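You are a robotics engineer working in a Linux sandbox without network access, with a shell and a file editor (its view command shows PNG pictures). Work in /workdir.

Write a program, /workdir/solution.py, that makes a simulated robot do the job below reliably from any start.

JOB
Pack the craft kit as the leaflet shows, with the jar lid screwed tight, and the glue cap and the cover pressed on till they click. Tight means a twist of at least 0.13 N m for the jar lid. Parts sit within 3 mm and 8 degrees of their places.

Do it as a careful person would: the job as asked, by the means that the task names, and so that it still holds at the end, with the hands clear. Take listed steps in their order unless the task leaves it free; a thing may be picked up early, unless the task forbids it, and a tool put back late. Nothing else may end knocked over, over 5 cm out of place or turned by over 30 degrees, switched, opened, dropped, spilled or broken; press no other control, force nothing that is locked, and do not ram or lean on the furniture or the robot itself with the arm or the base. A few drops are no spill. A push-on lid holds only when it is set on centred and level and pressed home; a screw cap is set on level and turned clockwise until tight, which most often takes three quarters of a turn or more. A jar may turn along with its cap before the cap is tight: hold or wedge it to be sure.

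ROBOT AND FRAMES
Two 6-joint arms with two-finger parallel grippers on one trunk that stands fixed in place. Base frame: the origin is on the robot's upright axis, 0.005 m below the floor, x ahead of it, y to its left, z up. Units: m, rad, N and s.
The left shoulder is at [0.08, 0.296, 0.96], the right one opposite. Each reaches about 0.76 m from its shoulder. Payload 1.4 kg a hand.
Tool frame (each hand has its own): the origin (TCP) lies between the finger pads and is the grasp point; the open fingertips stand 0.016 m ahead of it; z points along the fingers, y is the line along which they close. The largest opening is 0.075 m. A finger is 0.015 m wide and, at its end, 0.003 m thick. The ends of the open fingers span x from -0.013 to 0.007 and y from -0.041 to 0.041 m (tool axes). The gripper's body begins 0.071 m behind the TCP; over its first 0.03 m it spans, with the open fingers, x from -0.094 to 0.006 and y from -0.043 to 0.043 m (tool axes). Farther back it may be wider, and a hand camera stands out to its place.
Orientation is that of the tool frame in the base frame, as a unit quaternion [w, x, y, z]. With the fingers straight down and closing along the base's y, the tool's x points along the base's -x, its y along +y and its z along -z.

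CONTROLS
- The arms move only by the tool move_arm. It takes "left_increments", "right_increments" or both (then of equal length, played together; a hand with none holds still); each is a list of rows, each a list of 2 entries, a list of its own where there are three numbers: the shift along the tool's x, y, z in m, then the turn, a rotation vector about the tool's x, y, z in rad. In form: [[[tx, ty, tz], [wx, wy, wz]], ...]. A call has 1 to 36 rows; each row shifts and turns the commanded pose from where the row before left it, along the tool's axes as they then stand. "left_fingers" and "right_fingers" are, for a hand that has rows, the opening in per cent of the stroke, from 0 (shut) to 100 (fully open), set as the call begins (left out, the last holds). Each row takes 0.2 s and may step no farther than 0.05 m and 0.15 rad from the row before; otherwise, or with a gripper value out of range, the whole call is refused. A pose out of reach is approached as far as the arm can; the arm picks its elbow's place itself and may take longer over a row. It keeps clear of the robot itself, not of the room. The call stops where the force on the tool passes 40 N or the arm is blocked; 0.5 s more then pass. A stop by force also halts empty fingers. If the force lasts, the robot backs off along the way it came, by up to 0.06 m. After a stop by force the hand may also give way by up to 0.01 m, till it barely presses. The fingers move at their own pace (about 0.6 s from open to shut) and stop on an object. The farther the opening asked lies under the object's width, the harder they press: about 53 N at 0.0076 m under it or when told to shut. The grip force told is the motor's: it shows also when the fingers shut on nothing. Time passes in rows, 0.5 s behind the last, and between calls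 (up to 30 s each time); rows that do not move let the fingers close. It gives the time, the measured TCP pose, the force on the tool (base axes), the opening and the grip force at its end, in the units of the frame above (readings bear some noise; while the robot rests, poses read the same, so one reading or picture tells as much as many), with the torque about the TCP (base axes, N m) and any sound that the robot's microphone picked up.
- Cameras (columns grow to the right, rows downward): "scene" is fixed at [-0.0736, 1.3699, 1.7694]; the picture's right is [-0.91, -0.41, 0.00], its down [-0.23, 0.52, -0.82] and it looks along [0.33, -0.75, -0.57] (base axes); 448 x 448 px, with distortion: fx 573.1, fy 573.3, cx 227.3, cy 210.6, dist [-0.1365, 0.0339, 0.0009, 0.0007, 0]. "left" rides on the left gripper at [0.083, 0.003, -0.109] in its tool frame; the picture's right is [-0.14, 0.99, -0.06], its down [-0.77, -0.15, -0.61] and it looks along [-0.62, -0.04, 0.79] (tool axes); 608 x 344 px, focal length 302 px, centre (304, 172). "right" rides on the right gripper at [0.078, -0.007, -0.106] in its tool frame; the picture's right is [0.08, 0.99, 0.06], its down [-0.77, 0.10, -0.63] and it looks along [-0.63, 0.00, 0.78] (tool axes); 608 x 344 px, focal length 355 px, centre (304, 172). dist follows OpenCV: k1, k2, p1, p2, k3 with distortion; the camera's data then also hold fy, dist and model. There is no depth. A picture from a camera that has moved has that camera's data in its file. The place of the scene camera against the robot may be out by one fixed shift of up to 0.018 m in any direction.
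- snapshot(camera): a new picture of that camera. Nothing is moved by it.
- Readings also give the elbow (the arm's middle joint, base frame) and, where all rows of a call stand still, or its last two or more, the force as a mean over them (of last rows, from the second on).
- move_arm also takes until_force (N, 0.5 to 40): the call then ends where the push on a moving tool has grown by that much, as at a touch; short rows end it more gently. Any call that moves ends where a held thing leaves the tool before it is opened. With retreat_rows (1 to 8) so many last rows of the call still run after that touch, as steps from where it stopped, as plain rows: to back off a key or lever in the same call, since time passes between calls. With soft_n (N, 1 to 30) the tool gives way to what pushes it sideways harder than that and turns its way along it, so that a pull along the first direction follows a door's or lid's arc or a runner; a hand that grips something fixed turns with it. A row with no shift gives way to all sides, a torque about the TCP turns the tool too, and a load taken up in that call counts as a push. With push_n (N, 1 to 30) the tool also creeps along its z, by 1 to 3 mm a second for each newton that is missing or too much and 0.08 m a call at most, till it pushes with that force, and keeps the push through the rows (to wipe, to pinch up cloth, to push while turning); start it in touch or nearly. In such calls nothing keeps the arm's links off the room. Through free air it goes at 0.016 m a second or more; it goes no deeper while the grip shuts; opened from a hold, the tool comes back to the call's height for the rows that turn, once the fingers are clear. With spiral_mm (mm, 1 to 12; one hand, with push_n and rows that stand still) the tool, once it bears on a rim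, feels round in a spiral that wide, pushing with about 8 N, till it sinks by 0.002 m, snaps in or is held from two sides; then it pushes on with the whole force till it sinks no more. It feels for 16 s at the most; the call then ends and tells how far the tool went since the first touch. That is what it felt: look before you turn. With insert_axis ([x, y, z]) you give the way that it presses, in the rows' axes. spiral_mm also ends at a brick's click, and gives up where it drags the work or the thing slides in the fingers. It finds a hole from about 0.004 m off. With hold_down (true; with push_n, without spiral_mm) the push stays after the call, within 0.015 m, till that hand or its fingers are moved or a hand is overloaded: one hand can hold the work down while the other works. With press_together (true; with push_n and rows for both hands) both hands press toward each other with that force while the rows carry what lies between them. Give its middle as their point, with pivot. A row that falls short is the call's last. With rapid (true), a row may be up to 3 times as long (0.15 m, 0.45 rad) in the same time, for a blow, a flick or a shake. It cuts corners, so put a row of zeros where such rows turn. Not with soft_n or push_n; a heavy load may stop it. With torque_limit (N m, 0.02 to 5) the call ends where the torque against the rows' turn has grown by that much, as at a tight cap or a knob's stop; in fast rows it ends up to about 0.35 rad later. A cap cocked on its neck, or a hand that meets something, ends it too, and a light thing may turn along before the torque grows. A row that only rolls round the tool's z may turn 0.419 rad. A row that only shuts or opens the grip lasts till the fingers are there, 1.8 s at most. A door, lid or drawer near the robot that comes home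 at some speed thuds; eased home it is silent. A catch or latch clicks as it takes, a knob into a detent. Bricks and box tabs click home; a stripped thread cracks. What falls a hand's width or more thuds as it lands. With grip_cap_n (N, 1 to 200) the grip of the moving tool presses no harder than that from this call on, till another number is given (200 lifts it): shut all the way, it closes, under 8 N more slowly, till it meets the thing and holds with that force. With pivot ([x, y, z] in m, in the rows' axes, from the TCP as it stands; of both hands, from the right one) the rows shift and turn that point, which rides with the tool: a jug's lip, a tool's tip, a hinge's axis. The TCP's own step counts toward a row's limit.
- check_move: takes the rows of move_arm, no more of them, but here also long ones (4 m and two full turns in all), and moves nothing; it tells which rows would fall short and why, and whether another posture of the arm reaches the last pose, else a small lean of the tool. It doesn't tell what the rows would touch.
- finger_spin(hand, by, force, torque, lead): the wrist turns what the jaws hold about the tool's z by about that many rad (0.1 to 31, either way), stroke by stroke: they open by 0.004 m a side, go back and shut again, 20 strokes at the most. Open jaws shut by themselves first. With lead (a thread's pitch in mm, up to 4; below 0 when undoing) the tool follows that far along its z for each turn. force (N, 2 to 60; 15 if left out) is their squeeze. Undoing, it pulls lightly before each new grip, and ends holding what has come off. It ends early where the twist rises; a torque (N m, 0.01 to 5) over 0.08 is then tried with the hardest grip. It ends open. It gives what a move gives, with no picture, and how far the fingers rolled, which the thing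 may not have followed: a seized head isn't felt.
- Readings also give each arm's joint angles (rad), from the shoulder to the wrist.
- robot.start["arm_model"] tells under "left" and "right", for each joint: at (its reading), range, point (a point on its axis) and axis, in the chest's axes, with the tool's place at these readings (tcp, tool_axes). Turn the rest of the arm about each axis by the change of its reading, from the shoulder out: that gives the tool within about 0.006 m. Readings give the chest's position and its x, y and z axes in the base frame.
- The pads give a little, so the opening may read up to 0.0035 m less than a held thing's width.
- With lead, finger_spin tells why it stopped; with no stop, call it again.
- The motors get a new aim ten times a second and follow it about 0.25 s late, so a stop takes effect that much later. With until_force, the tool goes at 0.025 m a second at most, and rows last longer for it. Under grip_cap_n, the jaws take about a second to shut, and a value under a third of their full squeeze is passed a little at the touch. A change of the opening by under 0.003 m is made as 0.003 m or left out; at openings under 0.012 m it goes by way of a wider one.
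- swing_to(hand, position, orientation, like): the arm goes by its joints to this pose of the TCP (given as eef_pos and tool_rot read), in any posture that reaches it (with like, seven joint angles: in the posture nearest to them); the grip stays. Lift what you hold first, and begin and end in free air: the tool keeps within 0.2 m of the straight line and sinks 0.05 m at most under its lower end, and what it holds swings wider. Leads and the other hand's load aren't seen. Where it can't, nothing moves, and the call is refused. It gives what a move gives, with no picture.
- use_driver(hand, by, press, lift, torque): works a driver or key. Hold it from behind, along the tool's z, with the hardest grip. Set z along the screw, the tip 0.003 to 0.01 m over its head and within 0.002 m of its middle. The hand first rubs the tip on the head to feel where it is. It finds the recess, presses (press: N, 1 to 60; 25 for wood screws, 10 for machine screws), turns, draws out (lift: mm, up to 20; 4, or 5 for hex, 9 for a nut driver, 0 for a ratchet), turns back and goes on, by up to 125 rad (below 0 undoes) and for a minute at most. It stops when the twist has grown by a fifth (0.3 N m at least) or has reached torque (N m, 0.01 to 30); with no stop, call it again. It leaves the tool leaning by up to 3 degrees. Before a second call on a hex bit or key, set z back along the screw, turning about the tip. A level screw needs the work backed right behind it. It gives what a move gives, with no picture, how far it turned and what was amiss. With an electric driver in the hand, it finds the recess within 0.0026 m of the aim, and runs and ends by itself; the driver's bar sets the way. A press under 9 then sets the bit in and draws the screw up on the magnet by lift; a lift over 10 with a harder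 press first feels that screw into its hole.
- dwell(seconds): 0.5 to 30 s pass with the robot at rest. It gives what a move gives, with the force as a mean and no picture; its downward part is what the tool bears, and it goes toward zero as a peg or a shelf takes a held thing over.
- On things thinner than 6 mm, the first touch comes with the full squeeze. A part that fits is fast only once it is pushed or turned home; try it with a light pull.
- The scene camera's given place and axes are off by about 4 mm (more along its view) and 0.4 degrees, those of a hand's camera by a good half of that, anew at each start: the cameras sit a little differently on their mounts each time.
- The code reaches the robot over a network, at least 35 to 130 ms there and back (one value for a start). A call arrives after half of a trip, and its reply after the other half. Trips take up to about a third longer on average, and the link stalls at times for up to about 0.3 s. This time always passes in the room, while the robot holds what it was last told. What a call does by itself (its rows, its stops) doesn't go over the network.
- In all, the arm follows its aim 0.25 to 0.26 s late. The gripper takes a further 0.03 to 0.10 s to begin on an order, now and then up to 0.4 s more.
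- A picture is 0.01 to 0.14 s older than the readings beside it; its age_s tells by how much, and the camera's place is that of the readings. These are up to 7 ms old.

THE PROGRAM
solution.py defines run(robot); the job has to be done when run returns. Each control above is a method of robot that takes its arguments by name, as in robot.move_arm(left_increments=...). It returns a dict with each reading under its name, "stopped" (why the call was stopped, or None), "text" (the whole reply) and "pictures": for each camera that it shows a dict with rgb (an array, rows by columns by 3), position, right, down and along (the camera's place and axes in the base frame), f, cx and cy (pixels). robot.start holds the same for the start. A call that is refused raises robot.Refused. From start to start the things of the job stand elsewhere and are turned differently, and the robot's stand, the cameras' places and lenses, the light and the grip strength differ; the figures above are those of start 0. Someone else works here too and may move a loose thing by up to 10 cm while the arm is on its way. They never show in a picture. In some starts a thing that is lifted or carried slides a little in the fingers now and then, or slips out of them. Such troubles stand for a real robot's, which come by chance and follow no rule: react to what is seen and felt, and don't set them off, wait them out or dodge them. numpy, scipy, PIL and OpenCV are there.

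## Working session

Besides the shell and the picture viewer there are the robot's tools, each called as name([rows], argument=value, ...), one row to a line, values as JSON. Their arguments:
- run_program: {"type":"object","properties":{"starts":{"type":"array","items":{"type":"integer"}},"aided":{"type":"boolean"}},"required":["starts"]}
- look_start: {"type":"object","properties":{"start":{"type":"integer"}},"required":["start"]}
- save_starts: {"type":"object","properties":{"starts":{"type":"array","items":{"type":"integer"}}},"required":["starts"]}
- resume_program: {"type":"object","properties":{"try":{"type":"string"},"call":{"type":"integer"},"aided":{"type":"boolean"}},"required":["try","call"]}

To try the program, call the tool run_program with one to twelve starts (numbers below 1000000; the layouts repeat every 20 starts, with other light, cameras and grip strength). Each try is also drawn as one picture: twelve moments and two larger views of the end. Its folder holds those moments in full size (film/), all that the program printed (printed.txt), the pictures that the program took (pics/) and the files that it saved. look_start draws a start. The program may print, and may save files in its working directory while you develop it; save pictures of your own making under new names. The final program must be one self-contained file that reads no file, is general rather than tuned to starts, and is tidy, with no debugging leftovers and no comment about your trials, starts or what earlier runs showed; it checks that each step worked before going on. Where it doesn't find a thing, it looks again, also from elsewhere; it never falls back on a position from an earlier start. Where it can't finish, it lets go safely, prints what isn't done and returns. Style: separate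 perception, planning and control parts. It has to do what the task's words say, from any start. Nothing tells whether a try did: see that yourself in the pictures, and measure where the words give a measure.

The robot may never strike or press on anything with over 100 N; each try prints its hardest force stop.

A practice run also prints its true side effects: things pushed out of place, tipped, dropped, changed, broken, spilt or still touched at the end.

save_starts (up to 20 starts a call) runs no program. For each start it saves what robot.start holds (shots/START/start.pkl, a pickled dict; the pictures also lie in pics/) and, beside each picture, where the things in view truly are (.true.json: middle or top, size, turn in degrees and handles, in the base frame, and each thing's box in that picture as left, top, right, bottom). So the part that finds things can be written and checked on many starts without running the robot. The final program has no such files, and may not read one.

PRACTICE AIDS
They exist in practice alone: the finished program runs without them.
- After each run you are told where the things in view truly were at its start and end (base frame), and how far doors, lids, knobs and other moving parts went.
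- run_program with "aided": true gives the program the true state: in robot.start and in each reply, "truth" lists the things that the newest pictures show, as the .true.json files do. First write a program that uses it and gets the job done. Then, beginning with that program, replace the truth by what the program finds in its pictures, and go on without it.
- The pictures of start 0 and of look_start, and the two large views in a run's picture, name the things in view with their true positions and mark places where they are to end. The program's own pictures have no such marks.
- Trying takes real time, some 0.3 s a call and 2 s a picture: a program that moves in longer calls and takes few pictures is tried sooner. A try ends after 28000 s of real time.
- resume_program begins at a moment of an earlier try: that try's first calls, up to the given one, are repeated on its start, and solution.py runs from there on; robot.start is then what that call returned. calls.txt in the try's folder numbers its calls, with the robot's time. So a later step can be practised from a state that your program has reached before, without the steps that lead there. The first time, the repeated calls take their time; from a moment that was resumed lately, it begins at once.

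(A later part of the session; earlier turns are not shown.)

```bash
cd /workdir && cat src/s6_control.py
```

```text
# ======================================================================================
# Control
# ======================================================================================

STILL = [[0, 0, 0], [0, 0, 0]]
DEAD_BAND = np.array([0.0003, 0.0025, 0.0009, 0.0026, 0.0034, 0.0037])  # how far each joint trails its aim
TOUCH, GUARD_FORCE = 9, 22  # N
HARDEST_GRIP = 200  # N
TIGHT = 0.14  # N m
TIGHTENING = [(34, 0.17), (35, 0.16), (36, 0.15), (36, TIGHT)]  # push (N) and twist (N m), as the jar keeps slipping
SCREWING = (2.5, 22)  # rad; a lid that binds sooner, or still doesn't after that, hasn't caught the thread
MOST_STEPS = 30  # for each part


class Setback(Exception):
    """A step didn't work out. weight is how many further steps that uses up."""

    def __init__(self, reason, weight=2):
        super().__init__(reason)
        self.weight = weight


class Arms:
    """Motions of the two arms, in calibrated poses."""

    def __init__(self, robot, calibration):
        self.robot, self.calibration, self.readings = robot, calibration, robot.start
        self.slack = {hand: np.zeros(6) for hand in HANDS}
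        self.push, self.clicked = 0.0, False

    def joints(self, hand):
        return backward(hand, tool_reading(self.readings, hand))

    def tool(self, hand):
        return self.calibration.tool_at(hand, self.joints(hand))

    def opening(self, hand):
        return self.readings[hand + "_opening"]

    def load(self, hand):
        """How hard the tool presses down. Along a stretched arm, the force read is mostly the joints' friction."""
        joints, force = self.joints(hand), np.array(self.readings[hand + "_wrist_force"])
        shoulder, _, wrist, _ = forward(hand, joints)[1]
        along = (wrist - shoulder) / norm((wrist - shoulder)[:2])
        return force[2] - (joints[2] < 0.8) * along[2] * (force[:2] @ along[:2])

    def look(self, hand):
        return self.calibration.place(View(self.robot.snapshot(camera=hand)["pictures"][hand], self.readings, hand))

    def play(self, hand, rows, opening=None, **options):
        if opening is not None:
            options[hand + "_fingers"] = float(np.clip(100 * opening / FULL_OPENING, 0, 100))
        for k in range(0, len(rows), 36):
            try:
                self.readings = self.robot.move_arm(**{hand + "_increments": rows[k:k + 36]}, **options)
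            except self.robot.Refused as refusal:
                raise Setback(f"refused: {refusal}") from refusal
            self.clicked |= bool(re.search("^heard.*(snap|click)", self.readings["text"], re.MULTILINE))
            if self.readings["stopped"]:
                raise Setback(self.readings["stopped"])

    def squeeze(self, hand, force):
        self.play(hand, [STILL] * 3, 0, grip_cap_n=force)

    def _aim(self, hand, aims, rest, **options):
        steps = [inverse(a) @ b for a, b in itertools.pairwise(forward(hand, aims)[0])]
        self.play(hand, [[s[:3, 3].tolist(), rotvec(s).tolist()] for s in steps] + [STILL] * rest, **options)

    def follow(self, hand, path, pace=0.04, swing=0.135, rest=1, **options):
        """Runs through the postures at up to pace metres and swing radians a row, easing in and out."""
        path = np.vstack([np.linspace(a, b, 4) for a, b in itertools.pairwise(path)])
        twists = np.array([twist_between(a, b) for a, b in itertools.pairwise(forward(hand, path)[0])])
        gone = np.r_[0, np.cumsum(np.maximum(norm(twists[:, :3]) / pace, norm(twists[:, 3:]) / swing) + 1e-9)]
        speeds = np.r_[0.3, 0.7, np.ones(int(gone[-1]) - 1), 0.7, 0.3] if gone[-1] > 1 else np.ones(1)
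        stops = np.r_[0, np.cumsum(speeds)] * gone[-1] / speeds.sum()
        path = np.stack([np.interp(stops, gone, column) for column in path.T], -1)
        aims = [path[0] + self.slack[hand]]
        for before, joints in itertools.pairwise(path):
            self.slack[hand] = np.clip(self.slack[hand] + 4 * (joints - before), -DEAD_BAND, DEAD_BAND)
            aims.append(joints + self.slack[hand])
        self._aim(hand, aims + self.push * give(hand, path), rest, **options)

    def straight(self, hand, *targets, pace=0.015, **options):
        poses = [nudged(a, t * twist_between(a, b)) for a, b in itertools.pairwise([self.tool(hand), *targets])
                 for t in np.linspace(0, 1, 6)]
        path = self.calibration.joints_for(hand, np.array(poses))
        self.follow(hand, [self.joints(hand), *limited(path[1:] + self.joints(hand) - path[0])], pace, **options)

    def lift(self, hand, height, **options):
        self.straight(hand, shifted(self.tool(hand), UP * height), **options)

    def reach(self, hand, target, tolerance, **options):
        """Goes straight to a pose in free air and makes up for what the soft joints leave."""
        for gain in (1, 0.8, 0.7, 0.6):
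            self.straight(hand, nudged(self.tool(hand), gain * twist_between(self.tool(hand), target)), **options)
            miss = twist_between(self.tool(hand), target)
            if norm(miss[:3] * [1, 1, 0.6]) < tolerance and norm(miss[3:]) < 12 * tolerance:
                return
            if self.load(hand) > TOUCH:
                break
        if norm(miss[:3]) > 0.005:
            raise Setback("the hand doesn't get to its place")

    def turn(self, hand, centre, angle, **options):
        """Turns about the upright through a point of the tool; returns whether a torque limit ended that, and where."""
        start, stopped = self.tool(hand), False
        axis = frame(apply(start, centre))
        try:
            self.straight(hand, *(axis @ upright(0, 0, 0, share * angle) @ inverse(axis) @ start
                                  for share in np.linspace(0.1, 1, 10)), swing=0.1, **options)
        except Setback as stop:
            if "torque grew" not in str(stop):
                raise
            stopped = True
        return stopped, yaw_of(self.tool(hand) @ inverse(start))

    def bear(self, hand, force):
        """Presses straight down with this force on what the tool touches, or nearly touches."""
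        for _ in range(11):
            joints, change = self.joints(hand), np.clip(force - self.load(hand), -12, 7)
            if abs(change) < 2:
                break
            self._aim(hand, joints + np.outer(self.load(hand) + np.linspace(0, change, 3), give(hand, joints)), 3)
        self.push = force

    def ease(self, hand):
        if self.load(hand) > 5:
            self.bear(hand, 2.5)
        self.push = 0.0


class Packer:
    """Carries the leaflet's steps out."""

    def __init__(self, robot):
        self.scene = Scene()
        self.calibration, self.space = self.scene.calibration, Space(self.scene)
        self.planner, self.arms = Planner(self.scene, self.space), Arms(robot, self.calibration)
        self.working, self.given_up = None, set()
        self.screwed = 0.0

    # ---- getting about and looking

    def travel(self, hand, joints, opening=None, pace=0.045):
        if self.working not in (None, hand):
            self.park()
        scene, self.working = self.scene, hand
        load = scene.hull(scene.held, scene.in_hand) if scene.held else np.zeros((0, 3))
        path, short = self.space.route(hand, self.arms.joints(hand), limited(joints),
                                       self.arms.opening(hand) if opening is None else opening, load)
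        if short > 0.02:
            raise Setback("no clear way")
        self.arms.follow(hand, path, pace, rest=2, opening=opening)

    def park(self):
        if self.working:
            self.travel(self.working, parked(self.working), 0.02)
        self.working = None

    def begin(self):
        """Parks the arms and measures the fingertips, against another background if they don't show well."""
        for hand in HANDS:
            views = [self.arms.look(hand)]
            for roll in (0, 0.7, -0.7):
                self.arms.follow(hand, [self.arms.joints(hand), parked(hand, roll)], rest=2)
                views.append(self.arms.look(hand))
                if self.calibration.see_fingers(views):
                    break
            if roll:
                self.arms.follow(hand, [self.arms.joints(hand), parked(hand)])

    def look_from(self, hand, joints):
        self.travel(hand, joints, 0.003)
        return self.arms.look(hand)

    def observe(self, hand):
        """Looks, and returns the poses of the base and the loose parts that show."""
        view = self.arms.look(hand)
        base = self.scene.observe_base(view)
        return {BASE: None if base is None else level(base), **self.scene.observe_loose(view)}

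    def survey(self):
        """Looks all over the table for the base and the missing parts; from the second time on, for fallen ones too."""
        scene = self.scene
        views = [self.look_from(hand, joints) for hand, joints in self.planner.lookouts()]
        self.calibration.see_table(views)
        if not scene.base_found:
            scene.find_base(views)
        if not scene.base_found:
            raise Setback("the base doesn't show", 6)
        missing = scene.missing()
        fallen = [stance for stance in FALLEN if stance.stances[0] in missing and self.planner.rounds > 1]
        scene.find_parts([self.calibration.place(view) for view in views], missing + fallen)
        self.space.learn()

    def search(self, part):
        """Looks for a part round where it was last."""
        place, views = self.scene.lost[part], []
        for hand, joints in self.planner.lookouts_on(place):
            views.append(self.look_from(hand, joints))
            base = self.scene.observe_base(views[-1])
            if base is not None and part not in FASTENED and self.scene.observe_seated(views[-1], part, base):
                return
            if len(views) > 1:
                self.scene.find_parts(views, part.stances, around(place))
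            if self.scene.stance(part):
                return

    def inspect(self, parts):
        """Makes sure that these parts sit in their seats."""
        scene, doubts = self.scene, dict.fromkeys(parts, 0)
        for hand, joints in self.planner.lookouts_on(self.calibration.base[:3, 3]):
            view = self.look_from(hand, joints)
            base = scene.observe_base(view)
            for part in list(doubts) if base is not None else ():
                verdict = scene.observe_seated(view, part, base)
                doubts[part] += verdict is False
                if verdict:
                    del doubts[part]
            if not doubts:
                return
        wrong = [part for part, count in doubts.items() if count > 1]
        for part in wrong:
            scene.lose(part, scene.seat(part))
        if wrong:
            raise Setback(f"the {wrong[0].name} isn't in its seat")

    # ---- taking and leaving

    def locate(self, move):
        """Looks at the part that the hand is near, and returns its pose if all is still about as planned."""
        before, seen = dict(self.scene.loose), self.observe(move.hand)
        if move.part in self.scene.seated and seen[BASE] is not None:
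            seen[move.part] = self.scene.seat(move.part, seen[BASE])
        if seen.get(move.part) is None:
            self.scene.lose(move.part, move.start)
            raise Setback(f"the {move.part.name} isn't where it was")
        pose = turned_like(move.part, seen[move.part], move.start)
        change = twist_between(move.start, pose)
        if norm(change[:3]) > 0.012 or norm(change[3:]) > 0.15:
            raise Setback(f"the {move.part.name} has moved")
        for other, at in before.items():
            if other not in self.scene.loose or norm((self.scene.loose[other] - at)[:3, 3]) > 0.025:
                raise Setback(f"the {other.name} has moved", 0)
        return pose

    def holds(self, move):
        """Whether anything is between the shut fingers; a part that has slid may hang by its neck."""
        return 0.005 < self.arms.opening(move.hand) < move.hold.width * self.scene.size + 0.006

    def grip(self, move):
        """Shuts the fingers on the part and returns its pose."""
        hand, arms = move.hand, self.arms
        standoff = self.planner.standoff(move.part, move.hold, move.start @ move.grasp)
        self.travel(hand, self.calibration.joints_for(hand, shifted(move.start @ move.grasp, standoff)),
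                    self.planner.opening(move.hold))
        arms.reach(hand, shifted(self.locate(move) @ move.grasp, standoff - 0.008 * unit(standoff)), 0.0015)
        pose = self.locate(move)
        self.shut_on(move, pose)
        return pose

    def shut_on(self, move, pose):
        self.arms.reach(move.hand, pose @ move.grasp, 0.0012, pace=0.005, rest=2, until_force=GUARD_FORCE)
        self.arms.squeeze(move.hand, move.part.squeeze)
        if abs(self.arms.opening(move.hand) + 0.001 - move.hold.width * self.scene.size) > 0.0045:
            raise Setback(f"the fingers missed the {move.part.name}")

    def take(self, move):
        """Grips the part, once more if the first grip is seen to be too far off for seating it, and lifts it."""
        scene, arms, hand = self.scene, self.arms, move.hand
        pose = self.grip(move)
        scene.observe_grip(arms.look(hand), move.part, pose, move.grasp)
        if move.kind == "seat" and norm((inverse(scene.in_hand) - move.grasp)[:3, 3] * [0.5, 0.5, 1]) > 0.0018:
            pose = arms.tool(hand) @ scene.in_hand
            arms.play(hand, [STILL] * 2, self.planner.opening(move.hold))
            self.shut_on(move, pose)
            scene.observe_grip(arms.look(hand), move.part, pose, move.grasp)
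        arms.lift(hand, 0.025, pace=0.008, rest=2)
        scene.observe_held(arms.look(hand))

    def carry(self, move, height):
        """Brings the held part over its goal."""
        tool = shifted(self.planner.placing(move), UP * height)
        self.travel(move.hand, self.calibration.joints_for(move.hand, tool), pace=0.03)
        if not self.holds(move):
            raise Setback(f"the {move.part.name} has slipped out")

    def let_go(self, move):
        arms, hand = self.arms, move.hand
        arms.ease(hand)
        self.scene.held = None
        arms.play(hand, [STILL] * 2, self.planner.opening(move.hold) - 0.006 * (move.kind == "seat"))
        tool, stance = arms.tool(hand), self.scene.stance(move.part) or move.part
        arms.straight(hand, shifted(tool, self.planner.standoff(stance, move.hold, tool)), pace=0.008, rest=2)

    def set_down(self, move):
        arms, scene = self.arms, self.scene
        self.carry(move, 0.025)
        view = arms.look(move.hand)
        scene.observe_base(view)
        scene.observe_held(view)
        tool = self.planner.placing(move)
        arms.reach(move.hand, shifted(tool, UP * 0.006), 0.0015, pace=0.005, until_force=GUARD_FORCE)
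        if arms.load(move.hand) < TOUCH:
            arms.straight(move.hand, shifted(tool, UP * -0.002), pace=0.003)
        scene.leave(move.part, move.goal)
        self.let_go(move)
        self.observe(move.hand)

    # ---- the kinds of move

    def relay(self, move):
        """Carries a part to a resting place."""
        self.take(move)
        self.set_down(move)

    def slide(self, move):
        """Grips the base and draws it over the table."""
        arms, hand, lift = self.arms, move.hand, UP * 0.002
        self.grip(move)
        try:
            arms.straight(hand, shifted(arms.tool(hand), lift), shifted(move.goal @ move.grasp, lift), pace=0.008)
        finally:
            self.calibration.loosen_base(0.01, arms.tool(hand) @ inverse(move.grasp))
        self.let_go(move)
        self.observe(hand)

    def drag(self, move):
        """Draws a thing that can't be gripped where it is with the closed fingertips."""
        scene, arms, hand = self.scene, self.arms, move.hand
        self.travel(hand, self.calibration.joints_for(hand, shifted(move.start @ move.grasp, UP * 0.025)), 0.0)
        tool, pull = self.locate(move) @ move.grasp, (move.goal - move.start)[:3, 3]
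        arms.reach(hand, shifted(tool, UP * 0.003), 0.0015, pace=0.005)
        arms.bear(hand, 5)
        arms.straight(hand, shifted(arms.tool(hand), pull), pace=0.005)
        arms.ease(hand)
        arms.lift(hand, 0.04, pace=0.01, rest=2)
        scene.lose(move.part, move.goal)
        if move.part is not BASE:
            self.search(move.part)
            if (scene.loose.get(move.part, move.goal) - move.start)[:3, 3] @ unit(pull) < 0.006:
                raise Setback(f"the {move.part.name} didn't come along", 0)

    def seat(self, move):
        """Takes a part and puts it in its place in the kit."""
        part, scene = move.part, self.scene
        self.take(move)
        self.insert(move)
        scene.seated[part] = scene.place(part)
        if part in (CAP, COVER):
            scene.fast.add(part)
        self.screwed = 0.0
        self.let_go(move)
        if part not in scene.fast:
            self.confirm(move)

    def screw(self, move):
        """One clockwise stroke on the lid.

        Once the lid binds, the hand bears down to hold the jar still. It has to meet the full twist twice, and then
        turns on a little.
        """
        arms, hand, pose = self.arms, move.hand, self.grip(move)
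        centre, left = (inverse(arms.tool(hand)) @ pose)[:3, 3] * [1, 0, 1], -yaw_of(inverse(move.start) @ move.goal)
        hard, tight = TIGHTENING[int(np.clip((self.screwed - 10) / 2, 0, len(TIGHTENING) - 1))]
        arms.squeeze(hand, HARDEST_GRIP)
        stops = 0
        for push, twist, most in ((14, 0.05, left), (hard, tight, left), (hard, TIGHT, 0.6), (hard, 0.22, 0.7)):
            arms.bear(hand, push)
            stopped, gone = arms.turn(hand, centre, -min(left, most), torque_limit=twist)
            stops, left, self.screwed = stops + stopped, left + gone, self.screwed - gone
            if not stopped or left < 0.6:
                break
        arms.ease(hand)
        if stops > 2 and self.screwed < SCREWING[0] or self.screwed > SCREWING[1]:
            arms.bear(hand, 14)
            arms.turn(hand, centre, -yaw_of(inverse(move.start) @ move.goal) - left + 0.3)
            arms.ease(hand)
            self.scene.unseat(LID, self.scene.seat(LID))
            raise Setback("the lid hasn't caught the thread")
        if stops > 2 and self.scene.fingertips_over(arms.look(hand), LID) > -0.0015:
            self.scene.fast.add(LID)
        self.let_go(move)
        self.confirm(move)

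    # ---- putting a part into its seat

    def gauge(self, move, sunk=False):
        """Looks at the held part and its seat; returns the tool, the part and the seat as they appear."""
        scene, view = self.scene, self.arms.look(move.hand)
        base = scene.observe_base(view)
        rim_merges = move.part is COVER and (view.tool @ scene.in_hand)[2, 3] < self.calibration.table + 0.04
        if base is None or not (rim_merges or scene.observe_held(view, sunk) or sunk):
            raise Setback(f"lost sight of the {move.part.name} or its seat")
        pose = view.tool @ scene.in_hand
        seat = turned_like(move.part, scene.seat(move.part, base), pose)
        if norm((seat - move.goal)[:3, 3]) > 0.02:
            raise Setback("the base has moved")
        return view.tool, pose, seat

    def line_up(self, move, offset, tolerance):
        """Corrects by sight till the part hangs level at this offset from its seat; returns the tool pose for that."""
        for attempt in range(7):
            tool, pose, seat = self.gauge(move)
            target, rim = shifted(seat, offset), move.part.shape.rim * self.scene.size
            aim, misses = target @ inverse(pose) @ tool, apply(target, rim) - apply(pose, rim)
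            if norm(misses * [1, 1, 0.45]).max() < tolerance * (1 + 0.15 * attempt):
                return aim
            self.arms.reach(move.hand, aim, tolerance, pace=0.005, until_force=GUARD_FORCE)
        raise Setback(f"the {move.part.name} can't be lined up")

    def sink(self, move, aim, height):
        """Lowers the tool to aim; returns whether the part is felt and seen to reach this height over its seat."""
        arms, hand, size = self.arms, move.hand, self.scene.size
        above = shifted(aim, UP * ((arms.tool(hand) - aim)[2, 3] - 0.0015))
        arms.straight(hand, above, shifted(aim, UP * -0.002), pace=0.003, rest=2)
        felt, entry = (arms.tool(hand) - aim)[2, 3], min(move.part.entry, 12) * size
        self.calibration.loosen_base(0.001)
        _, pose, seat = self.gauge(move, sunk=True)
        seen = apply(inverse(seat) @ pose, move.part.shape.rim * size)[:, 2] - height
        on_the_rim = seen.mean() > ((entry - height) / 2 if move.part is LID else 0.35 * entry)
        return felt < 0.0025 and seen.max() < 0.63 * entry and np.ptp(seen) < 0.46 * entry and not on_the_rim

    def insert(self, move):
        """Lowers the part into its seat. Further attempts aim off along the line of sight, the least sure direction."""
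        part, hand, arms = move.part, move.hand, self.arms
        entry, rest = part.entry * self.scene.size, {LID: 0.0045, CAP: 0.0015, COVER: 0.002}.get(part, 0)
        hover, stages = entry + 0.003, (entry - 0.003, rest) if part is SPOOL else (rest,)
        self.carry(move, 0.075 if part is COVER else entry + 0.02)
        for aside in (0, 0, 0.0015, -0.0015):
            if part is COVER:
                self.line_up(move, UP * 0.072, 0.003)
            ahead = unit(np.cross(arms.tool(hand)[:3, 1], UP))
            aim = self.line_up(move, UP * hover + aside * ahead, 0.0011 if part is COVER else 0.0008)
            sunk = all(self.sink(move, shifted(aim, UP * (height - hover)), height) for height in stages)
            if sunk and (part not in (CAP, COVER) or self.press_home(move)):
                return
            arms.ease(hand)
            arms.lift(hand, (aim - arms.tool(hand))[2, 3] + 0.003, pace=0.006)
        raise Setback(f"the {part.name} doesn't go in")

    def press_home(self, move):
        """Presses harder and harder till there is a click; returns whether there was one."""
        for force in (6, 12, 18, 24, 29, 33):
            if not self.arms.clicked:
                if force > 0.6 * move.part.squeeze:
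                    self.arms.squeeze(move.hand, force / 0.6)
                self.arms.bear(move.hand, force)
        return self.arms.clicked

    def confirm(self, move):
        """Looks whether the part that was just let go sits right, from other sides too if that is in doubt."""
        view = self.arms.look(move.hand)
        base = self.scene.observe_base(view)
        if base is None or not self.scene.observe_seated(view, move.part, base):
            if move.part in self.scene.loose:
                raise Setback(f"the {move.part.name} sits askew")
            self.inspect([move.part])

    # ---- the job

    def execute(self, move):
        self.arms.clicked = False
        try:
            getattr(self, move.kind)(move)
        except Setback:
            self.planner.failures.append((move.hand, (move.goal if self.scene.held else move.start) @ move.grasp))
            self.recover(move)
            if move.part in self.scene.seated:
                self.inspect([move.part])
            raise

    def recover(self, move):
        """Leaves the hand empty and raised; a part that it still holds goes back to where it was taken."""
        scene, arms, hand = self.scene, self.arms, move.hand
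        arms.ease(hand)
        if scene.held and self.holds(move):
            try:
                arms.lift(hand, 0.07 if move.part is COVER else 0.03, pace=0.008)
                return self.set_down(move._replace(kind="relay", goal=move.start))
            except Setback as setback:
                print(setback)
        if scene.held:
            scene.lose(move.part, arms.tool(hand))
        if self.working == hand:
            arms.play(hand, [STILL] * 2, self.planner.opening(move.hold) if move.hold else 0)
            arms.lift(hand, 0.04, pace=0.01)

    def step(self, part):
        """Does the next thing that this part needs."""
        scene = self.scene
        if scene.base_found:
            for other in scene.missing():
                if other in scene.lost and (other is part or other not in self.given_up):
                    self.search(other)
        for _ in range(2):
            if not scene.base_found or part in scene.missing() or set(scene.missing()) - self.given_up:
                self.survey()
        self.given_up = set(scene.missing())
        if part in self.given_up:
            raise Setback(f"the {part.name} doesn't show", 12)
        if part not in scene.undone():
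            return
        move = self.planner.next_move(part)
        if not move:
            self.survey()
            raise Setback(f"no way to get at the {part.name}", 10)
        if part is COVER and move.kind == "seat":
            self.inspect([other for other in scene.seated if other not in CARRIER.values()])
        self.execute(move)

    def pack(self):
        self.begin()
        budget = dict.fromkeys(PARTS, MOST_STEPS)
        while (undone := self.scene.undone()) and budget[undone[0]] > 0:
            try:
                budget[undone[0]] -= 1
                self.step(undone[0])
            except Setback as setback:
                budget[undone[0]] -= setback.weight
                print(setback)
        self.park()


def run(robot):
    packer = Packer(robot)
    try:
        packer.pack()
    except Setback as setback:
        print(setback)
    undone = packer.scene.undone()
    print("Not done: " + ", ".join(part.name for part in undone) if undone else "The kit is packed.")
```

```bash
cd /workdir && cat src/s5_plan.py
```

```text
# ======================================================================================
# Planning
# ======================================================================================

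DOWN = np.diag([-1.0, 1.0, -1.0])
PAD = np.array([-0.003, 0, 0.009])
TIP_CORNERS = np.array([[0.0053, 0, TIP], [-0.0066, 0, TIP]])
LEANS = np.array([-0.7, -0.6, -0.45, -0.3, -0.15, 0, 0.12, 0.24, 0.36, 0.48, 0.6, 0.7, 0.78, 0.86, 0.93, 1, 1.05])
DRAG_ATTITUDES = ([-0.3, -0.15, 0, 0.15, 0.3],  # swings, leans and rolls
                  np.r_[-0.8:1:0.08, 1:1.17:0.02], [-1.9, -1.5, -1.1, -0.7, 0, 0.7, 1.1, 1.5, 1.9])
SURVEY = np.array([  # postures for looking round: turn toward the middle, reach, height, lean, roll
    (0, 0.2, 0.99, 0.3, 0), (0.3, 0.2, 0.99, 0, 0), (0.15, 0.27, 0.99, 0, 0.8), (0, 0.27, 0.99, 0.15, 1.2),
    (0.15, 0.34, 0.99, 0.15, 1.95), (0.6, 0.42, 0.99, 0, 1.95), (0.15, 0.34, 0.99, 0.3, 0.8),
    (0.6, 0.42, 0.96, 0.1, 0.3)])
SHELF = (upright(0.05, 0, 0.805), (0.255, 0.86, 0), 0.064)  # the trunk's plate that carries the arms

# Balls (x, y, z, radius; mm, tool frame) that enclose a finger, measured from its pad, and the rest of the hand.
FINGER_BALLS = np.array([(2, 1, 13, 3), (-4, 1, 13, 3), (1, 2, 3, 5), (-12, 2, 3, 5), (0, 4, -10, 6), (-22, 4, -10, 6),
                         (-2, 7, -25, 9), (-17, 7, -25, 9), (-32, 7, -25, 9), (-5, 11, -45, 14), (-26, 11, -45, 14),
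                         (-48, 11, -45, 14)]) * MM
HAND_BALLS = np.array([(x, y, -74, 17) for x in (-6, -32, -58, -82) for y in (-44, -15, 15, 44)] +
                      [(-44, 0, -110, 42), (-44, 0, -166, 45), (15, 0, -112, 14), (45, 0, -110, 14)]) * MM
CAMERA, CAMERA_RADIUS = np.array([0.08, 0, -0.107]), 0.021
FIELD_OF_VIEW = np.array([0.88, 0.49])  # tangents of the half angles
LINE_OF_SIGHT = np.outer([0.2, 0.4, 0.6, 0.8], CAMERA)


def tool_axes(heading, lean=0.0, roll=0.0):
    """Fingers down, the camera behind them as seen along the heading, the fingertips leant forward."""
    return turns(2, heading) @ turns(1, -lean) @ DOWN @ turns(2, roll)


def posture(hand, inward, reach, height, lean, roll):
    """Joints from the arm's turn toward the middle, the wrist's reach and the tool's height, lean and roll."""
    axes = tool_axes(inward * INWARD[hand], lean, roll * INWARD[hand])
    place = ROOT[hand] + turns(2, inward * INWARD[hand]) @ [reach, 0, 0] + axes @ [TCP_OFFSET, 0, HAND + WRIST]
    return np.clip(backward(hand, frame((*place[:2], height), axes)), *JOINT_LIMITS)


def parked(hand, roll=0):
    return posture(hand, 0.15, 0.17, 1.04, 0.25, roll)


def hull_planes(points):
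    """Rows (nx, ny, d) such that the largest n.p + d is about the distance outside the points' convex hull."""
    return ConvexHull(np.asarray(points)[:, :2]).equations


def beyond(planes, points):
    return (points[..., :2] @ planes[:, :2].T + planes[:, 2]).max(-1)


def carried(poses, points):
    """The points in each of an array of poses."""
    return points @ np.swapaxes(poses[..., :3, :3], -1, -2) + poses[..., None, :3, 3]


def moved(poses, shifts):
    return frames(poses[..., :3, 3] + shifts, poses[..., :3, :3])


class Move(NamedTuple):
    """Takes a part from start to goal. grasp is the tool's pose in the part.

    Kinds: seat, relay (to a resting place), slide (the base), drag (with the fingertips on top), screw.
    """

    cost: float
    part: Part
    hand: str
    hold: Hold | None
    grasp: np.ndarray
    start: np.ndarray
    goal: np.ndarray
    kind: str


def cheapest(moves):
    return min(filter(None, moves), key=lambda move: move.cost, default=None)


class Space:
    """Tells how much room an arm has, and finds ways through it."""

    def __init__(self, scene):
        self.scene = scene
        self.footprints = np.zeros((0, 3))
        self.table_planes = self.open_planes = None

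    def learn(self):
        """The table surely reaches as far as things have been seen on it, and no wall stands between them."""
        rims = [apply(pose, part.shape.rim * self.scene.size) for part, pose in self.scene.poses().items()]
        self.footprints = np.vstack([self.footprints, *rims])
        self.table_planes = hull_planes(self.footprints)
        self.open_planes = hull_planes(np.vstack([self.footprints, spots((-0.2, 0.17), (-0.42, 0.42), 0)]))

    def obstacles(self, poses):
        """Upright prisms (pose, outline, height) for the things at these poses."""
        size, prisms = self.scene.size, [SHELF]
        for part, pose in poses.items():
            pieces = [((0, 0), part.shape.outline, {BASE: 17, COVER: 81}.get(part, part.shape.height))]
            if part is BASE:
                pieces += [(SPOOL.seat[:2], disc(4), 41), (ROLL.seat[:2], disc(11.3), 29)]
            if part is COVER:
                pieces += [((0, 0), (70, 16, 0), 101.5)]
            prisms += [(pose @ frame(np.r_[at, 0] * size), np.multiply(outline, size), height * size)
                       for at, outline, height in pieces]
        return prisms

    def hand_balls(self, hand):
        camera = self.scene.calibration.mounts.get(hand, frame(CAMERA))[:3, 3]
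        return np.vstack([HAND_BALLS, np.r_[camera, CAMERA_RADIUS]])

    def balls(self, hand, joints, opening, load=np.zeros((0, 3))):
        """Centres and radii of balls round the fingers, the hand, what it holds, and the arm."""
        calibration = self.scene.calibration
        finger = FINGER_BALLS + [0, opening / 2, 0, 0]
        own = np.vstack([finger, finger * [1, -1, 1, 1], self.hand_balls(hand), np.c_[load, np.zeros(len(load))]])
        _, elbow, pitch, wrist = np.moveaxis(forward(hand, joints)[1], -2, 0)
        ahead = np.cross(unit(wrist - pitch), turns(2, joints[..., 0])[..., 1])
        arm = np.stack([wrist + 0.068 * ahead] + [pitch + t * (elbow - pitch) for t in (0, 0.25, 0.5, 0.75, 1)], -2)
        centres = np.concatenate([carried(calibration.tool_at(hand, joints), own[:, :3]), arm], -2)
        return centres, np.r_[own[:, 3], 0.04, [0.048] * 5]

    @staticmethod
    def clearance(centres, radii, prisms):
        gaps = np.full(centres.shape[:-1], 1.0)
        for pose, outline, height in prisms:
            near = centres[..., 2] - radii < pose[2, 3] + height + 0.03
            x, y, z = apply(inverse(pose), centres[near]).T
            side, top = outline_distance(x, y, *outline), np.maximum(z - height, -z)
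            gaps[near] = np.minimum(gaps[near], np.where((side > 0) & (top > 0), np.hypot(side, top),
                                                         np.maximum(side, top)))
        return (gaps - radii).min(-1)

    def arm_clearance(self, hand, centres, radii):
        """Room to the other arm, which waits parked."""
        other = HANDS[hand == "left"]
        there, sizes = self.balls(other, parked(other), 0.03)
        there, sizes, big = there[sizes > 0.02], sizes[sizes > 0.02] + 0.035, radii > 0.02
        return (norm(centres[..., big, None, :] - there) - radii[big, None] - sizes).min((-1, -2))

    def trespass(self, centres, radii):
        """A cost for reaching past the things, where a wall or the leaflet (which leans back) may stand."""
        if self.open_planes is None:
            return np.zeros(centres.shape[:-2])
        past = beyond(self.open_planes, centres) + radii - 0.015
        low = past - 0.5 * (centres[..., 2] - self.scene.calibration.table)
        return 15 * np.maximum(past.max(-1), 0) + 80 * np.maximum(low.max(-1), 0)

    def raised(self, hand, joints, height):
        tool = self.scene.calibration.tool_at(hand, joints)
        if tool[2, 3] >= height:
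            return joints
        off_shelf = shifted(tool, (max(0.25 - tool[0, 3], 0), 0, height - tool[2, 3]))
        return limited(self.scene.calibration.joints_for(hand, off_shelf), min(joints[2], 0.4))

    def route(self, hand, start, end, opening, load=np.zeros((0, 3))):
        """Postures from start to end along the lowest way that keeps clear, and how short of room that is."""
        prisms, table, ways = self.obstacles(self.scene.poses()), self.scene.calibration.table, []
        prisms += [(frame(place), disc(0.1 + part.shape.outline[0] / 2 * MM), part.shape.height * MM)
                   for part, place in self.scene.lost.items()
                   if part in self.scene.missing() and part is not self.scene.held]
        for height, fold in itertools.product(np.arange(0.08, 0.31, 0.03), (0, 0.25, 0.5)):
            a, b = (self.raised(hand, joints, table + height) for joints in (start, end))
            middle = self.raised(hand, (a + b) / 2 + fold * np.array([0, -1, 1, 0, 0, 0]), table + height)
            path = np.vstack([np.linspace(p, q, 10) for p, q in itertools.pairwise([start, a, middle, b, end])])
            centres, radii = self.balls(hand, path, opening, load)
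            room = np.min([self.clearance(centres, radii, prisms), self.arm_clearance(hand, centres, radii),
                           (centres[..., 2] - radii).min(-1) - table], 0)
            gone = np.r_[0, np.cumsum(norm(np.diff(centres[:, 0], axis=0)))]
            need = np.minimum(np.minimum(room[0] + 0.15 * gone, room[-1] + 0.15 * (gone[-1] - gone)) - 0.003, 0.025)
            short = max((need - room).max(), 0)
            ways.append((300 * short + gone[-1] + height + self.trespass(centres, radii).max(), short, path))
        _, short, path = min(ways, key=lambda way: way[0])
        return path, short


class Planner:
    """Chooses which hand takes a part, how, and by way of which resting place."""

    def __init__(self, scene, space):
        self.scene, self.space = scene, space
        self.failures, self.rounds = [], 0

    def lookouts(self):
        """Hands and postures from which the whole table shows; each round has somewhat different ones."""
        shift = np.array([0.08, 0.025, -0.015, 0, 0.4]) * np.sin(2.1 * self.rounds)
        shift[0] = abs(shift[0])
        self.rounds += 1
        return [(hand, posture(hand, *station)) for hand in HANDS for station in SURVEY + shift]

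    def lookouts_on(self, place, count=3):
        """Hands and postures from which this place shows well, each from another side."""
        calibration, ranked, chosen = self.scene.calibration, [], []
        stations = list(itertools.product(np.arange(-0.2, 0.9, 0.2), (0.24, 0.32, 0.4, 0.45),
                                          [calibration.table + 0.19], (0, 0.15), np.arange(-1.8, 1.9, 0.45)))
        for hand in HANDS:
            joints = np.array([posture(hand, *station) for station in stations])
            cameras = calibration.tool_at(hand, joints) @ calibration.mounts[hand]
            x, y, z = np.einsum("ni,nij->jn", place - cameras[:, :3, 3], cameras[:, :3, :3])
            centres, radii = self.space.balls(hand, joints, 0)
            behind_fingers = (np.abs(x) < 0.17 * z) & (y > -0.2 * z)
            cost = np.hypot(np.arctan2(x, z) / 2, np.arctan2(y, z) + 0.24) + 2 * np.abs(z - 0.3) + 0.2 * behind_fingers
            cost += self.space.trespass(centres, radii) + 9 * (self.space.arm_clearance(hand, centres, radii) < 0.02)
            ranked += zip(cost, [hand] * len(cost), joints, cameras[:, :3, 3])
        for _, hand, joints, eye in sorted(ranked, key=lambda entry: entry[0]):
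            if len(chosen) < count and all(norm(eye - other) > 0.08 for *_, other in chosen):
                chosen.append((hand, joints, eye))
        return [(hand, joints) for hand, joints, _ in chosen]

    def opening(self, hold):
        return min((hold.width + hold.room) * self.scene.size, FULL_OPENING)

    def standoff(self, part, hold, tools):
        """The shift from a grasp to where the fingers are over the part and the camera sees it."""
        way = unit(0.4 * UP - tools[..., :3, 2])
        top = 30 if part is BASE else part.shape.height
        return way / way[..., 2:] * ((top - hold.height) * self.scene.size + 0.015)

    def placing(self, move):
        """The tool pose that has the held part at its goal, or as level there as the hand has room over the table."""
        tool, balls = move.goal @ inverse(self.scene.in_hand), self.space.hand_balls(move.hand)
        tools = tool @ frames(0, turns(1, np.linspace(0, -tool[2, 0], 40)))
        lowest = (carried(tools, balls[:, :3])[..., 2] - balls[:, 3]).min(1)
        return tools[np.argmax(lowest > self.scene.calibration.table + 0.005)]

    def grasps(self, hold):
        """The tool's poses in the part for this hold, and their leans."""
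        headings = np.arange(0, 2 * np.pi, np.pi / 8) if hold.across is None else [hold.across - np.pi / 2]
        headings, leans = (a.ravel() for a in np.meshgrid(headings, LEANS))
        axes = tool_axes(headings, leans)
        places = np.r_[hold.at, 0] * self.scene.size - axes @ PAD
        places[:, 2] = hold.height * self.scene.size - (axes[:, 2] @ TIP_CORNERS.T).min(1)
        return frames(places, axes), leans

    def effort(self, hand, tools, shifts, opening, part, pose, others, reserve=0.15):
        """What it costs to stand at each tool pose on the part, and at its shifts; infinite where that can't be.

        reserve is how much the elbow stays bent, for later corrections.
        """
        space = self.space
        joints = self.scene.calibration.joints_for(hand, np.stack([tools] + [moved(tools, s) for s in shifts], -3))
        slack = np.minimum(joints - JOINT_LIMITS[0] - [0, 0, reserve, 0, 0, 0], JOINT_LIMITS[1] - joints).min(-2)
        able, cost = (slack > 0.03).all(-1), np.full(tools.shape[:-2], np.inf)
        if able.any():
            joints, slack = joints[able], slack[able]
            centres, radii = space.balls(hand, joints, opening)
            fingers, things = np.arange(len(radii)) < 2 * len(FINGER_BALLS), space.obstacles(others)
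            body, sizes = centres[..., ~fingers, :], radii[~fingers]
            rooms = np.min([space.clearance(body, sizes, things),
                            space.clearance(centres[..., fingers, :], radii[fingers], things),
                            space.clearance(body, sizes, space.obstacles({part: pose})),
                            space.arm_clearance(hand, centres, radii),
                            (body[..., 2] - sizes).min(-1) - self.scene.calibration.table], 2)
            strain = np.maximum(0.2 - slack, 0).sum(1) + np.square(joints[:, 0, 4:]) @ [0.8, 0.05]
            tight = 60 * np.maximum(0.008 - rooms.min(0), 0) + 80 * np.maximum(0.012 - rooms[0], 0)
            tight[rooms.min(0) <= 0] = np.inf
            veiled = space.clearance(carried(tools[able], LINE_OF_SIGHT), 0.004, things) < 0
            cost[able] = strain + tight + veiled + space.trespass(centres, radii).max(1)
        for failed_hand, tool in self.failures:
            alike = (norm((tools - tool)[..., :3, 3]) < 0.03) & (norm((tools - tool)[..., :3, 0]) < 0.45)
            cost += 0.6 * alike * (failed_hand == hand)
        return cost

    def blindness(self, hand, tools, base):
        """A cost for tool poses from which little of the base shows."""
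< truncated lines 268-307 >
... final else "slide" if part is BASE else "relay")
        return best

    def resting_places(self, part, base, keep_clear):
        """Free poses on the table, the handiest first, each with a cost."""
        scene, start = self.scene, self.scene.loose[part]
        places = table_grid(WORK_AREA, 0.025, scene.calibration.table).reshape(-1, 3)
        places = places[(beyond(self.space.table_planes, places) < 0) & (places[:, 0] > 0.27)]
        steps = yaw_of(start) + np.arange(0, part.period - 0.01 if part.period else 0.1, np.pi / 6)
        places, yaws = np.repeat(places, len(steps), 0), np.tile(steps, len(places))
        rims = posed(np.vstack([part.shape.rim, part.shape.rim / 2]) * scene.size, places, yaws)
        room = self.space.clearance(rims, 0.0, self.space.obstacles(self._others(part)))
        if keep_clear is not None:
            room = np.minimum(room, beyond(keep_clear, rims).min(1) - 0.005)
        reach = {hand: norm((places - ROOT[hand])[:, :2]) for hand in HANDS}
        cost = 1.2 * norm(places - start[:3, 3]) + 12 * np.maximum(0.045 - room, 0)
        cost += 0.1 * np.abs(wrap(yaws - yaw_of(start), part.period or 1))
        for end, weight in ((start, 1.5), (scene.seat(part, base), 5)):
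            cost += weight * np.min([np.maximum(np.maximum(reach[hand], norm((end[:3, 3] - ROOT[hand])[:2])), 0.43) +
                                     np.maximum(0.3 - reach[hand], 0) + 0.3 * np.maximum(reach[hand] - 0.43, 0) - 0.43
                                     for hand in HANDS], 0)
        cost[(room < 0.018) | (beyond(self.space.table_planes, rims).max(1) > 0.005)] = np.inf
        while cost.min(initial=np.inf) < np.inf:
            k = cost.argmin()
            yield cost[k], upright(*places[k], yaws[k])
            cost[(norm(places - places[k]) < 0.04) & (yaws == yaws[k])] = np.inf

    def relay(self, part, picks, puts, base=None, keep_clear=None):
        """The first move of the cheapest way to the seat that leads over one resting place or several."""
        places, rests, best = self.resting_places(part, base, keep_clear), [], None
        for count, good_enough in ((12, 2.5), (24, 3.5), (90, 0)):
            rests += [(0.8 + 0.5 * cost, self.table_of(part, pose)) for cost, pose in itertools.islice(places, count)]
            to_go = collections.defaultdict(lambda: np.inf, {key: cost for key, (cost, _) in puts.items()})
            for _ in range(3):
                tolls = [toll + min([(cost + to_go[key]).min() for key, (cost, _) in rest.items()] +
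                                    [np.inf if keep_clear is None else 5]) for toll, rest in rests]
                for toll, (_, rest) in zip(tolls, rests):
                    to_go.update({key: np.minimum(to_go[key], cost + toll) for key, (cost, _) in rest.items()})
            for toll, (_, rest) in zip(tolls, rests):
                move = self.link(part, picks, rest)
                if move and move.cost + toll < (best.cost if best else np.inf):
                    best = move._replace(cost=move.cost + toll)
            if best and best.cost < good_enough:
                break
        return best

    def rightings(self, part, pose):
        """The options for giving a fallen part its quarter turn on the spot.

        Where the hand would come too near the table, the part is let go a little early or high, and settles by itself.
        """
        size, shape, others, options = self.scene.size, part.righted.shape, self._others(part), {}
        early = np.linspace(0, 0.5, 4)[:, None]
        axes = turns(2, np.arange(0, 6.28, np.pi / 12)) @ turns(1, early * np.arctan(shape.outline[0] / shape.height))
        turned = frames(0, axes) @ inverse(shape.laid_over(size))
        turned = moved(turned, -UP * carried(turned, part.shape.hull * size)[..., 2:].min(-2))
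        for hand, hold in itertools.product(HANDS, part.holds):
            grasps = self.grasps(hold)[0][:, None, None]
            balls = np.vstack([self.space.hand_balls(hand) + [0, 0, 0, 0.011], np.c_[TIP_CORNERS, [0.004] * 2]])
            drop = (balls[:, 3] - carried(turned @ grasps, balls[:, :3])[..., 2]).max(-1, initial=0)
            goals, low = frames(pose[:3, 3] + UP * drop[..., None], np.eye(3)) @ turned, drop < 0.014
            tools, cost = (goals @ grasps)[low], np.where(low, 3 * early**2 + 200 * drop, np.inf)
            shifts = [self.standoff(part.righted, hold, tools), UP * 0.028]
            cost[low] += self.effort(hand, tools, shifts, self.opening(hold), part.righted, pose, others)
            cost, goals = cost.reshape(len(grasps), -1), goals.reshape(len(grasps), -1, 4, 4)
            options[hand, hold] = cost.min(1), goals[np.arange(len(grasps)), cost.argmin(1)]
        return options

    def toward_upright(self, part):
        """The next move that rights a fallen part, or lays it where that can be done."""
        start = self.scene.loose[part]
        picks = self.table_of(part, start)
        moves = [self.scene.flat(start) and self.link(part, picks, self.rightings(part, start))]
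        for toll, pose in itertools.islice(self.resting_places(part, None, None), 48):
            rest = self.table_of(part, pose)
            first = self.link(part, picks, rest)
            second = first and self.link(part, rest, self.rightings(part, pose))
            moves.append(second and first._replace(cost=first.cost + second.cost + 0.8 + 0.5 * toll))
        return cheapest(moves) or self.make_room(part) or self.drag(part)

    def touches(self, part, start, pull):
        """Where the fingertips may bear on a part for this pull, each with a cost.

        They catch best just past an edge. On the flat top they may slip, and near its front they would tip the part.
        """
        size, height, ahead, places = self.scene.size, part.shape.height, unit(pull), []
        if part in (BOTTLE, JAR):
            return []
        if part is BASE:
            return [(apply(start, np.r_[other.seat[:2], 16] * size), 0) for other in (STAMP, BOTTLE, JAR)]
        backs = -np.sign(ahead @ start[:3, :2]) * start[:3, :2] if part.period else -ahead[:, None]
        for back, width in zip(backs.T, (HANDLE if part is COVER else part.shape).outline):
            places += [(start[:3, 3] + (UP * height + (width / 2 + past) * back) * size, cost)
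                       for past, cost in ((7, 0), (4, 0.5), (3, 0.9), (-2, 3), (-10, 3.1), (-16, 3.3))
                       if back @ ahead < -0.5 and (past > 0 or width + past > 0.5 * height + norm(pull) / size)]
        return places

    def drag(self, part, others=None):
        """The cheapest way to draw a part into easier reach with the closed fingertips on top of it."""
        scene, moves = self.scene, []
        start, others = scene.poses()[part], self._others(part) if others is None else others
        swing, lean, roll = (a.ravel() for a in np.meshgrid(*DRAG_ATTITUDES))
        for hand in HANDS:
            away = (start[:3, 3] - ROOT[hand]) * [1, 1, 0]
            ahead = unit(away) * np.sign(0.3 - norm(away))
            axes = tool_axes(np.arctan2(away[1], away[0]) + swing, lean, roll)
            corners = np.einsum("nij,nj->ni", axes, TIP_CORNERS[(axes[:, 2] @ TIP_CORNERS.T).argmin(1)])
            for angle, length in itertools.product((0, -0.4, 0.4, -0.8, 0.8), (0.08, 0.05, 0.03, 0.014)):
                pull = length * rot(UP * angle) @ ahead
                rims = apply(start, part.shape.rim * scene.size) + np.linspace(0.3, 1, 5)[:, None, None] * pull
                if (self.space.clearance(rims, 0.0, self.space.obstacles(others)).min() < 0.012 or
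                        beyond(self.space.table_planes, rims).max() > 0.02):
                    continue
                for touch, risk in self.touches(part, start, pull):
                    tools = frames(touch - corners, axes)
                    cost = self.effort(hand, tools, [UP * 0.025, pull], 0, part, start, others, reserve=0.06)
                    cost += risk * (0.6 + 10 * length) + np.abs(lean) + 0.1 * np.abs(roll) + 2 * angle**2 - 10 * length
                    if cost.min() < np.inf:
                        moves.append(Move(5 + cost.min(), part, hand, None, inverse(start) @ tools[cost.argmin()],
                                          start, shifted(start, pull), "drag"))
        return cheapest(moves)

    def toward_seat(self, part):
        """The next move that gets the part to its seat, or nearer to that."""
        picks = self.table_of(part, self.scene.loose[part])
        puts = self.table_of(part, self.scene.seat(part), True)
        hides_the_kit = part is COVER and not self.scene.flat(self.scene.loose[part])
        moves = [None if hides_the_kit else self.link(part, picks, puts, True)]
        if not moves[0] or moves[0].cost > 1.2:
            moves.append(self.link(part, picks, picks) and self.relay(part, picks, puts))
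        distance = min(norm((self.scene.loose[part][:3, 3] - ROOT[hand])[:2]) for hand in HANDS)
        if all(not move or move.cost > 6 for move in moves) and not 0.22 < distance < 0.5:
            moves.append(self.drag(part))
        return cheapest(moves) or self.make_room(part)

    def out_of_the_way(self, part, keep_clear, base=None):
        puts = self.table_of(part, self.scene.seat(part, base), True, {})
        return self.relay(part, self.table_of(part, self.scene.loose[part]), puts, base, keep_clear)

    def make_room(self, part):
        """Moves a neighbour away that keeps the hands from the part."""
        pose = self.scene.poses()[part]
        for other in sorted(self.scene.loose, key=lambda other: norm((self.scene.loose[other] - pose)[:3, 3])):
            rest = {p: at for p, at in self._others(part).items() if p is not other}
            picks = self.table_of(part, pose, others=rest)
            wish = other is not part and (self.link(part, picks, picks) or self.drag(part, rest))
            if wish:
                palm = apply(wish.start @ wish.grasp, np.vstack([HAND_BALLS[:, :3], CAMERA]))
                move = self.out_of_the_way(other, hull_planes(np.vstack([palm, pose[:3, 3] + ring(0.04, 0)])))
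                if move:
                    return move
        return None

    def workable(self, base):
        """Whether a hand could seat every part that is still to go in, with the base at this pose."""
        return all(any(np.isfinite(cost).any() for cost, _ in
                       self.table_of(part, self.scene.seat(part, base), True, {}).values())
                   for part in PARTS[::-1] if part not in self.scene.seated)

    def swept(self, goal):
        return hull_planes(np.vstack([self.scene.hull(BASE, pose) for pose in (self.scene.calibration.base, goal)]))

    def in_the_way(self, planes):
        return [part for part, pose in self.scene.loose.items()
                if beyond(planes, self.scene.hull(part, pose)).min() < 0.011]

    def base_goal(self):
        """The pose for the base that brings its seats within easy reach for the least shifting of things."""
        scene, start, ranked = self.scene, self.scene.calibration.base, []
        parts = [part for part in PARTS if part not in scene.seated]
        roots = np.array([ROOT[hand][:2] for hand in HANDS])[:, None]
        fetch = norm(np.array([scene.loose.get(part, start)[:2, 3] for part in parts]) - roots)
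        for dx, dy, turn in itertools.product(np.arange(-0.3, 0.05, 0.02), np.arange(-0.24, 0.25, 0.02),
                                              (0, -0.22, 0.22, -0.45, 0.45)):
            goal = nudged(start, np.r_[dx, dy, 0, UP * turn])
            rim = apply(goal, BASE.shape.rim * scene.size)
            reach = norm(apply(goal, np.array([part.seat for part in parts]) * scene.size)[:, :2] - roots)
            if rim[:, 0].min() < 0.25 or (LID in parts and reach[:, parts.index(LID)].min() > 0.44):
                continue
            leans = np.maximum(np.stack([np.maximum(reach, fetch), reach]) - 0.45, 0).min(1) / 0.22
            cost = np.minimum(np.where(leans[0] < 0.48, 2 * leans[0]**2, 9), 1 + 2 * leans[1]**2).sum()
            cost += 40 * max(reach[fetch[:, -1].argmin(), -1] - 0.47, 0)  # the cover is too big to hand over
            cost += 100 * max(beyond(self.space.table_planes, rim).max() - 0.015, 0)
            cost += sum(3 if part is COVER else 1 for part in self.in_the_way(self.swept(goal)))
            ranked.append((cost + 4 * np.hypot(dx, dy) + abs(turn) + 0.6 * (norm([dx, dy, turn]) > 0.01), goal))
        ranked.sort(key=lambda entry: entry[0])
        return next((goal for _, goal in ranked[:80] if self.workable(shifted(goal, (0.01, 0, 0)))), None)

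    def toward_base_goal(self, goal):
        """The next move that gets the base to its goal: things in its way go first."""
        planes, start = self.swept(goal), self.scene.calibration.base
        blockers = self.in_the_way(planes)
        for part in sorted(blockers, key=lambda part: -part.shape.outline[1]):
            move = self.out_of_the_way(part, planes, goal)
            if move:
                return move
        if blockers:
            return None
        picks = self.table_of(BASE, start, others={p: at for p, at in self._others(BASE).items()
                                                   if p is not ROLL or p in self.scene.loose})
        for share in (1, 0.5):
            puts = self.table_of(BASE, nudged(start, share * twist_between(start, goal)), others=self.scene.loose)
            move = self.link(BASE, picks, puts)
            if move:
                return move
        return self.drag(BASE) or self.make_room(BASE)

    def stroke(self):
        """The longest and easiest clockwise stroke on the jar's lid."""
        seat, hold, step, moves = self.scene.seat(LID), LID.holds[0]._replace(height=4), np.pi / 12, []
        grasp = self.grasps(hold)[0][LEANS == 0][0]
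        poses = seat @ frames(0, turns(2, -step * np.arange(33)))
        for hand in HANDS:
            cost = self.effort(hand, poses @ grasp, [UP * 0.03], self.opening(hold), LID, seat, self._others(LID, True))
            moves += [Move(cost[k:k + n + 1].max() - n * step, LID, hand, hold, grasp, poses[k], poses[k + n], "screw")
                      for k in range(24) for n in range(2, 9)]
        return cheapest(move for move in moves if move.cost < np.inf)

    def next_move(self, part):
        """What to do next for this part. The base is brought within easy reach first."""
        scene, base = self.scene, self.scene.calibration.base
        if part is LID and part in scene.seated:
            return self.stroke() or self.drag(BASE)
        if scene.stance(part).righted:
            return self.toward_upright(scene.stance(part))
        if not scene.seated or not self.workable(base):
            goal = self.base_goal()
            move = goal is not None and not np.allclose(goal, base) and self.toward_base_goal(goal)
            if move:
                return move
        return self.toward_seat(part)
```

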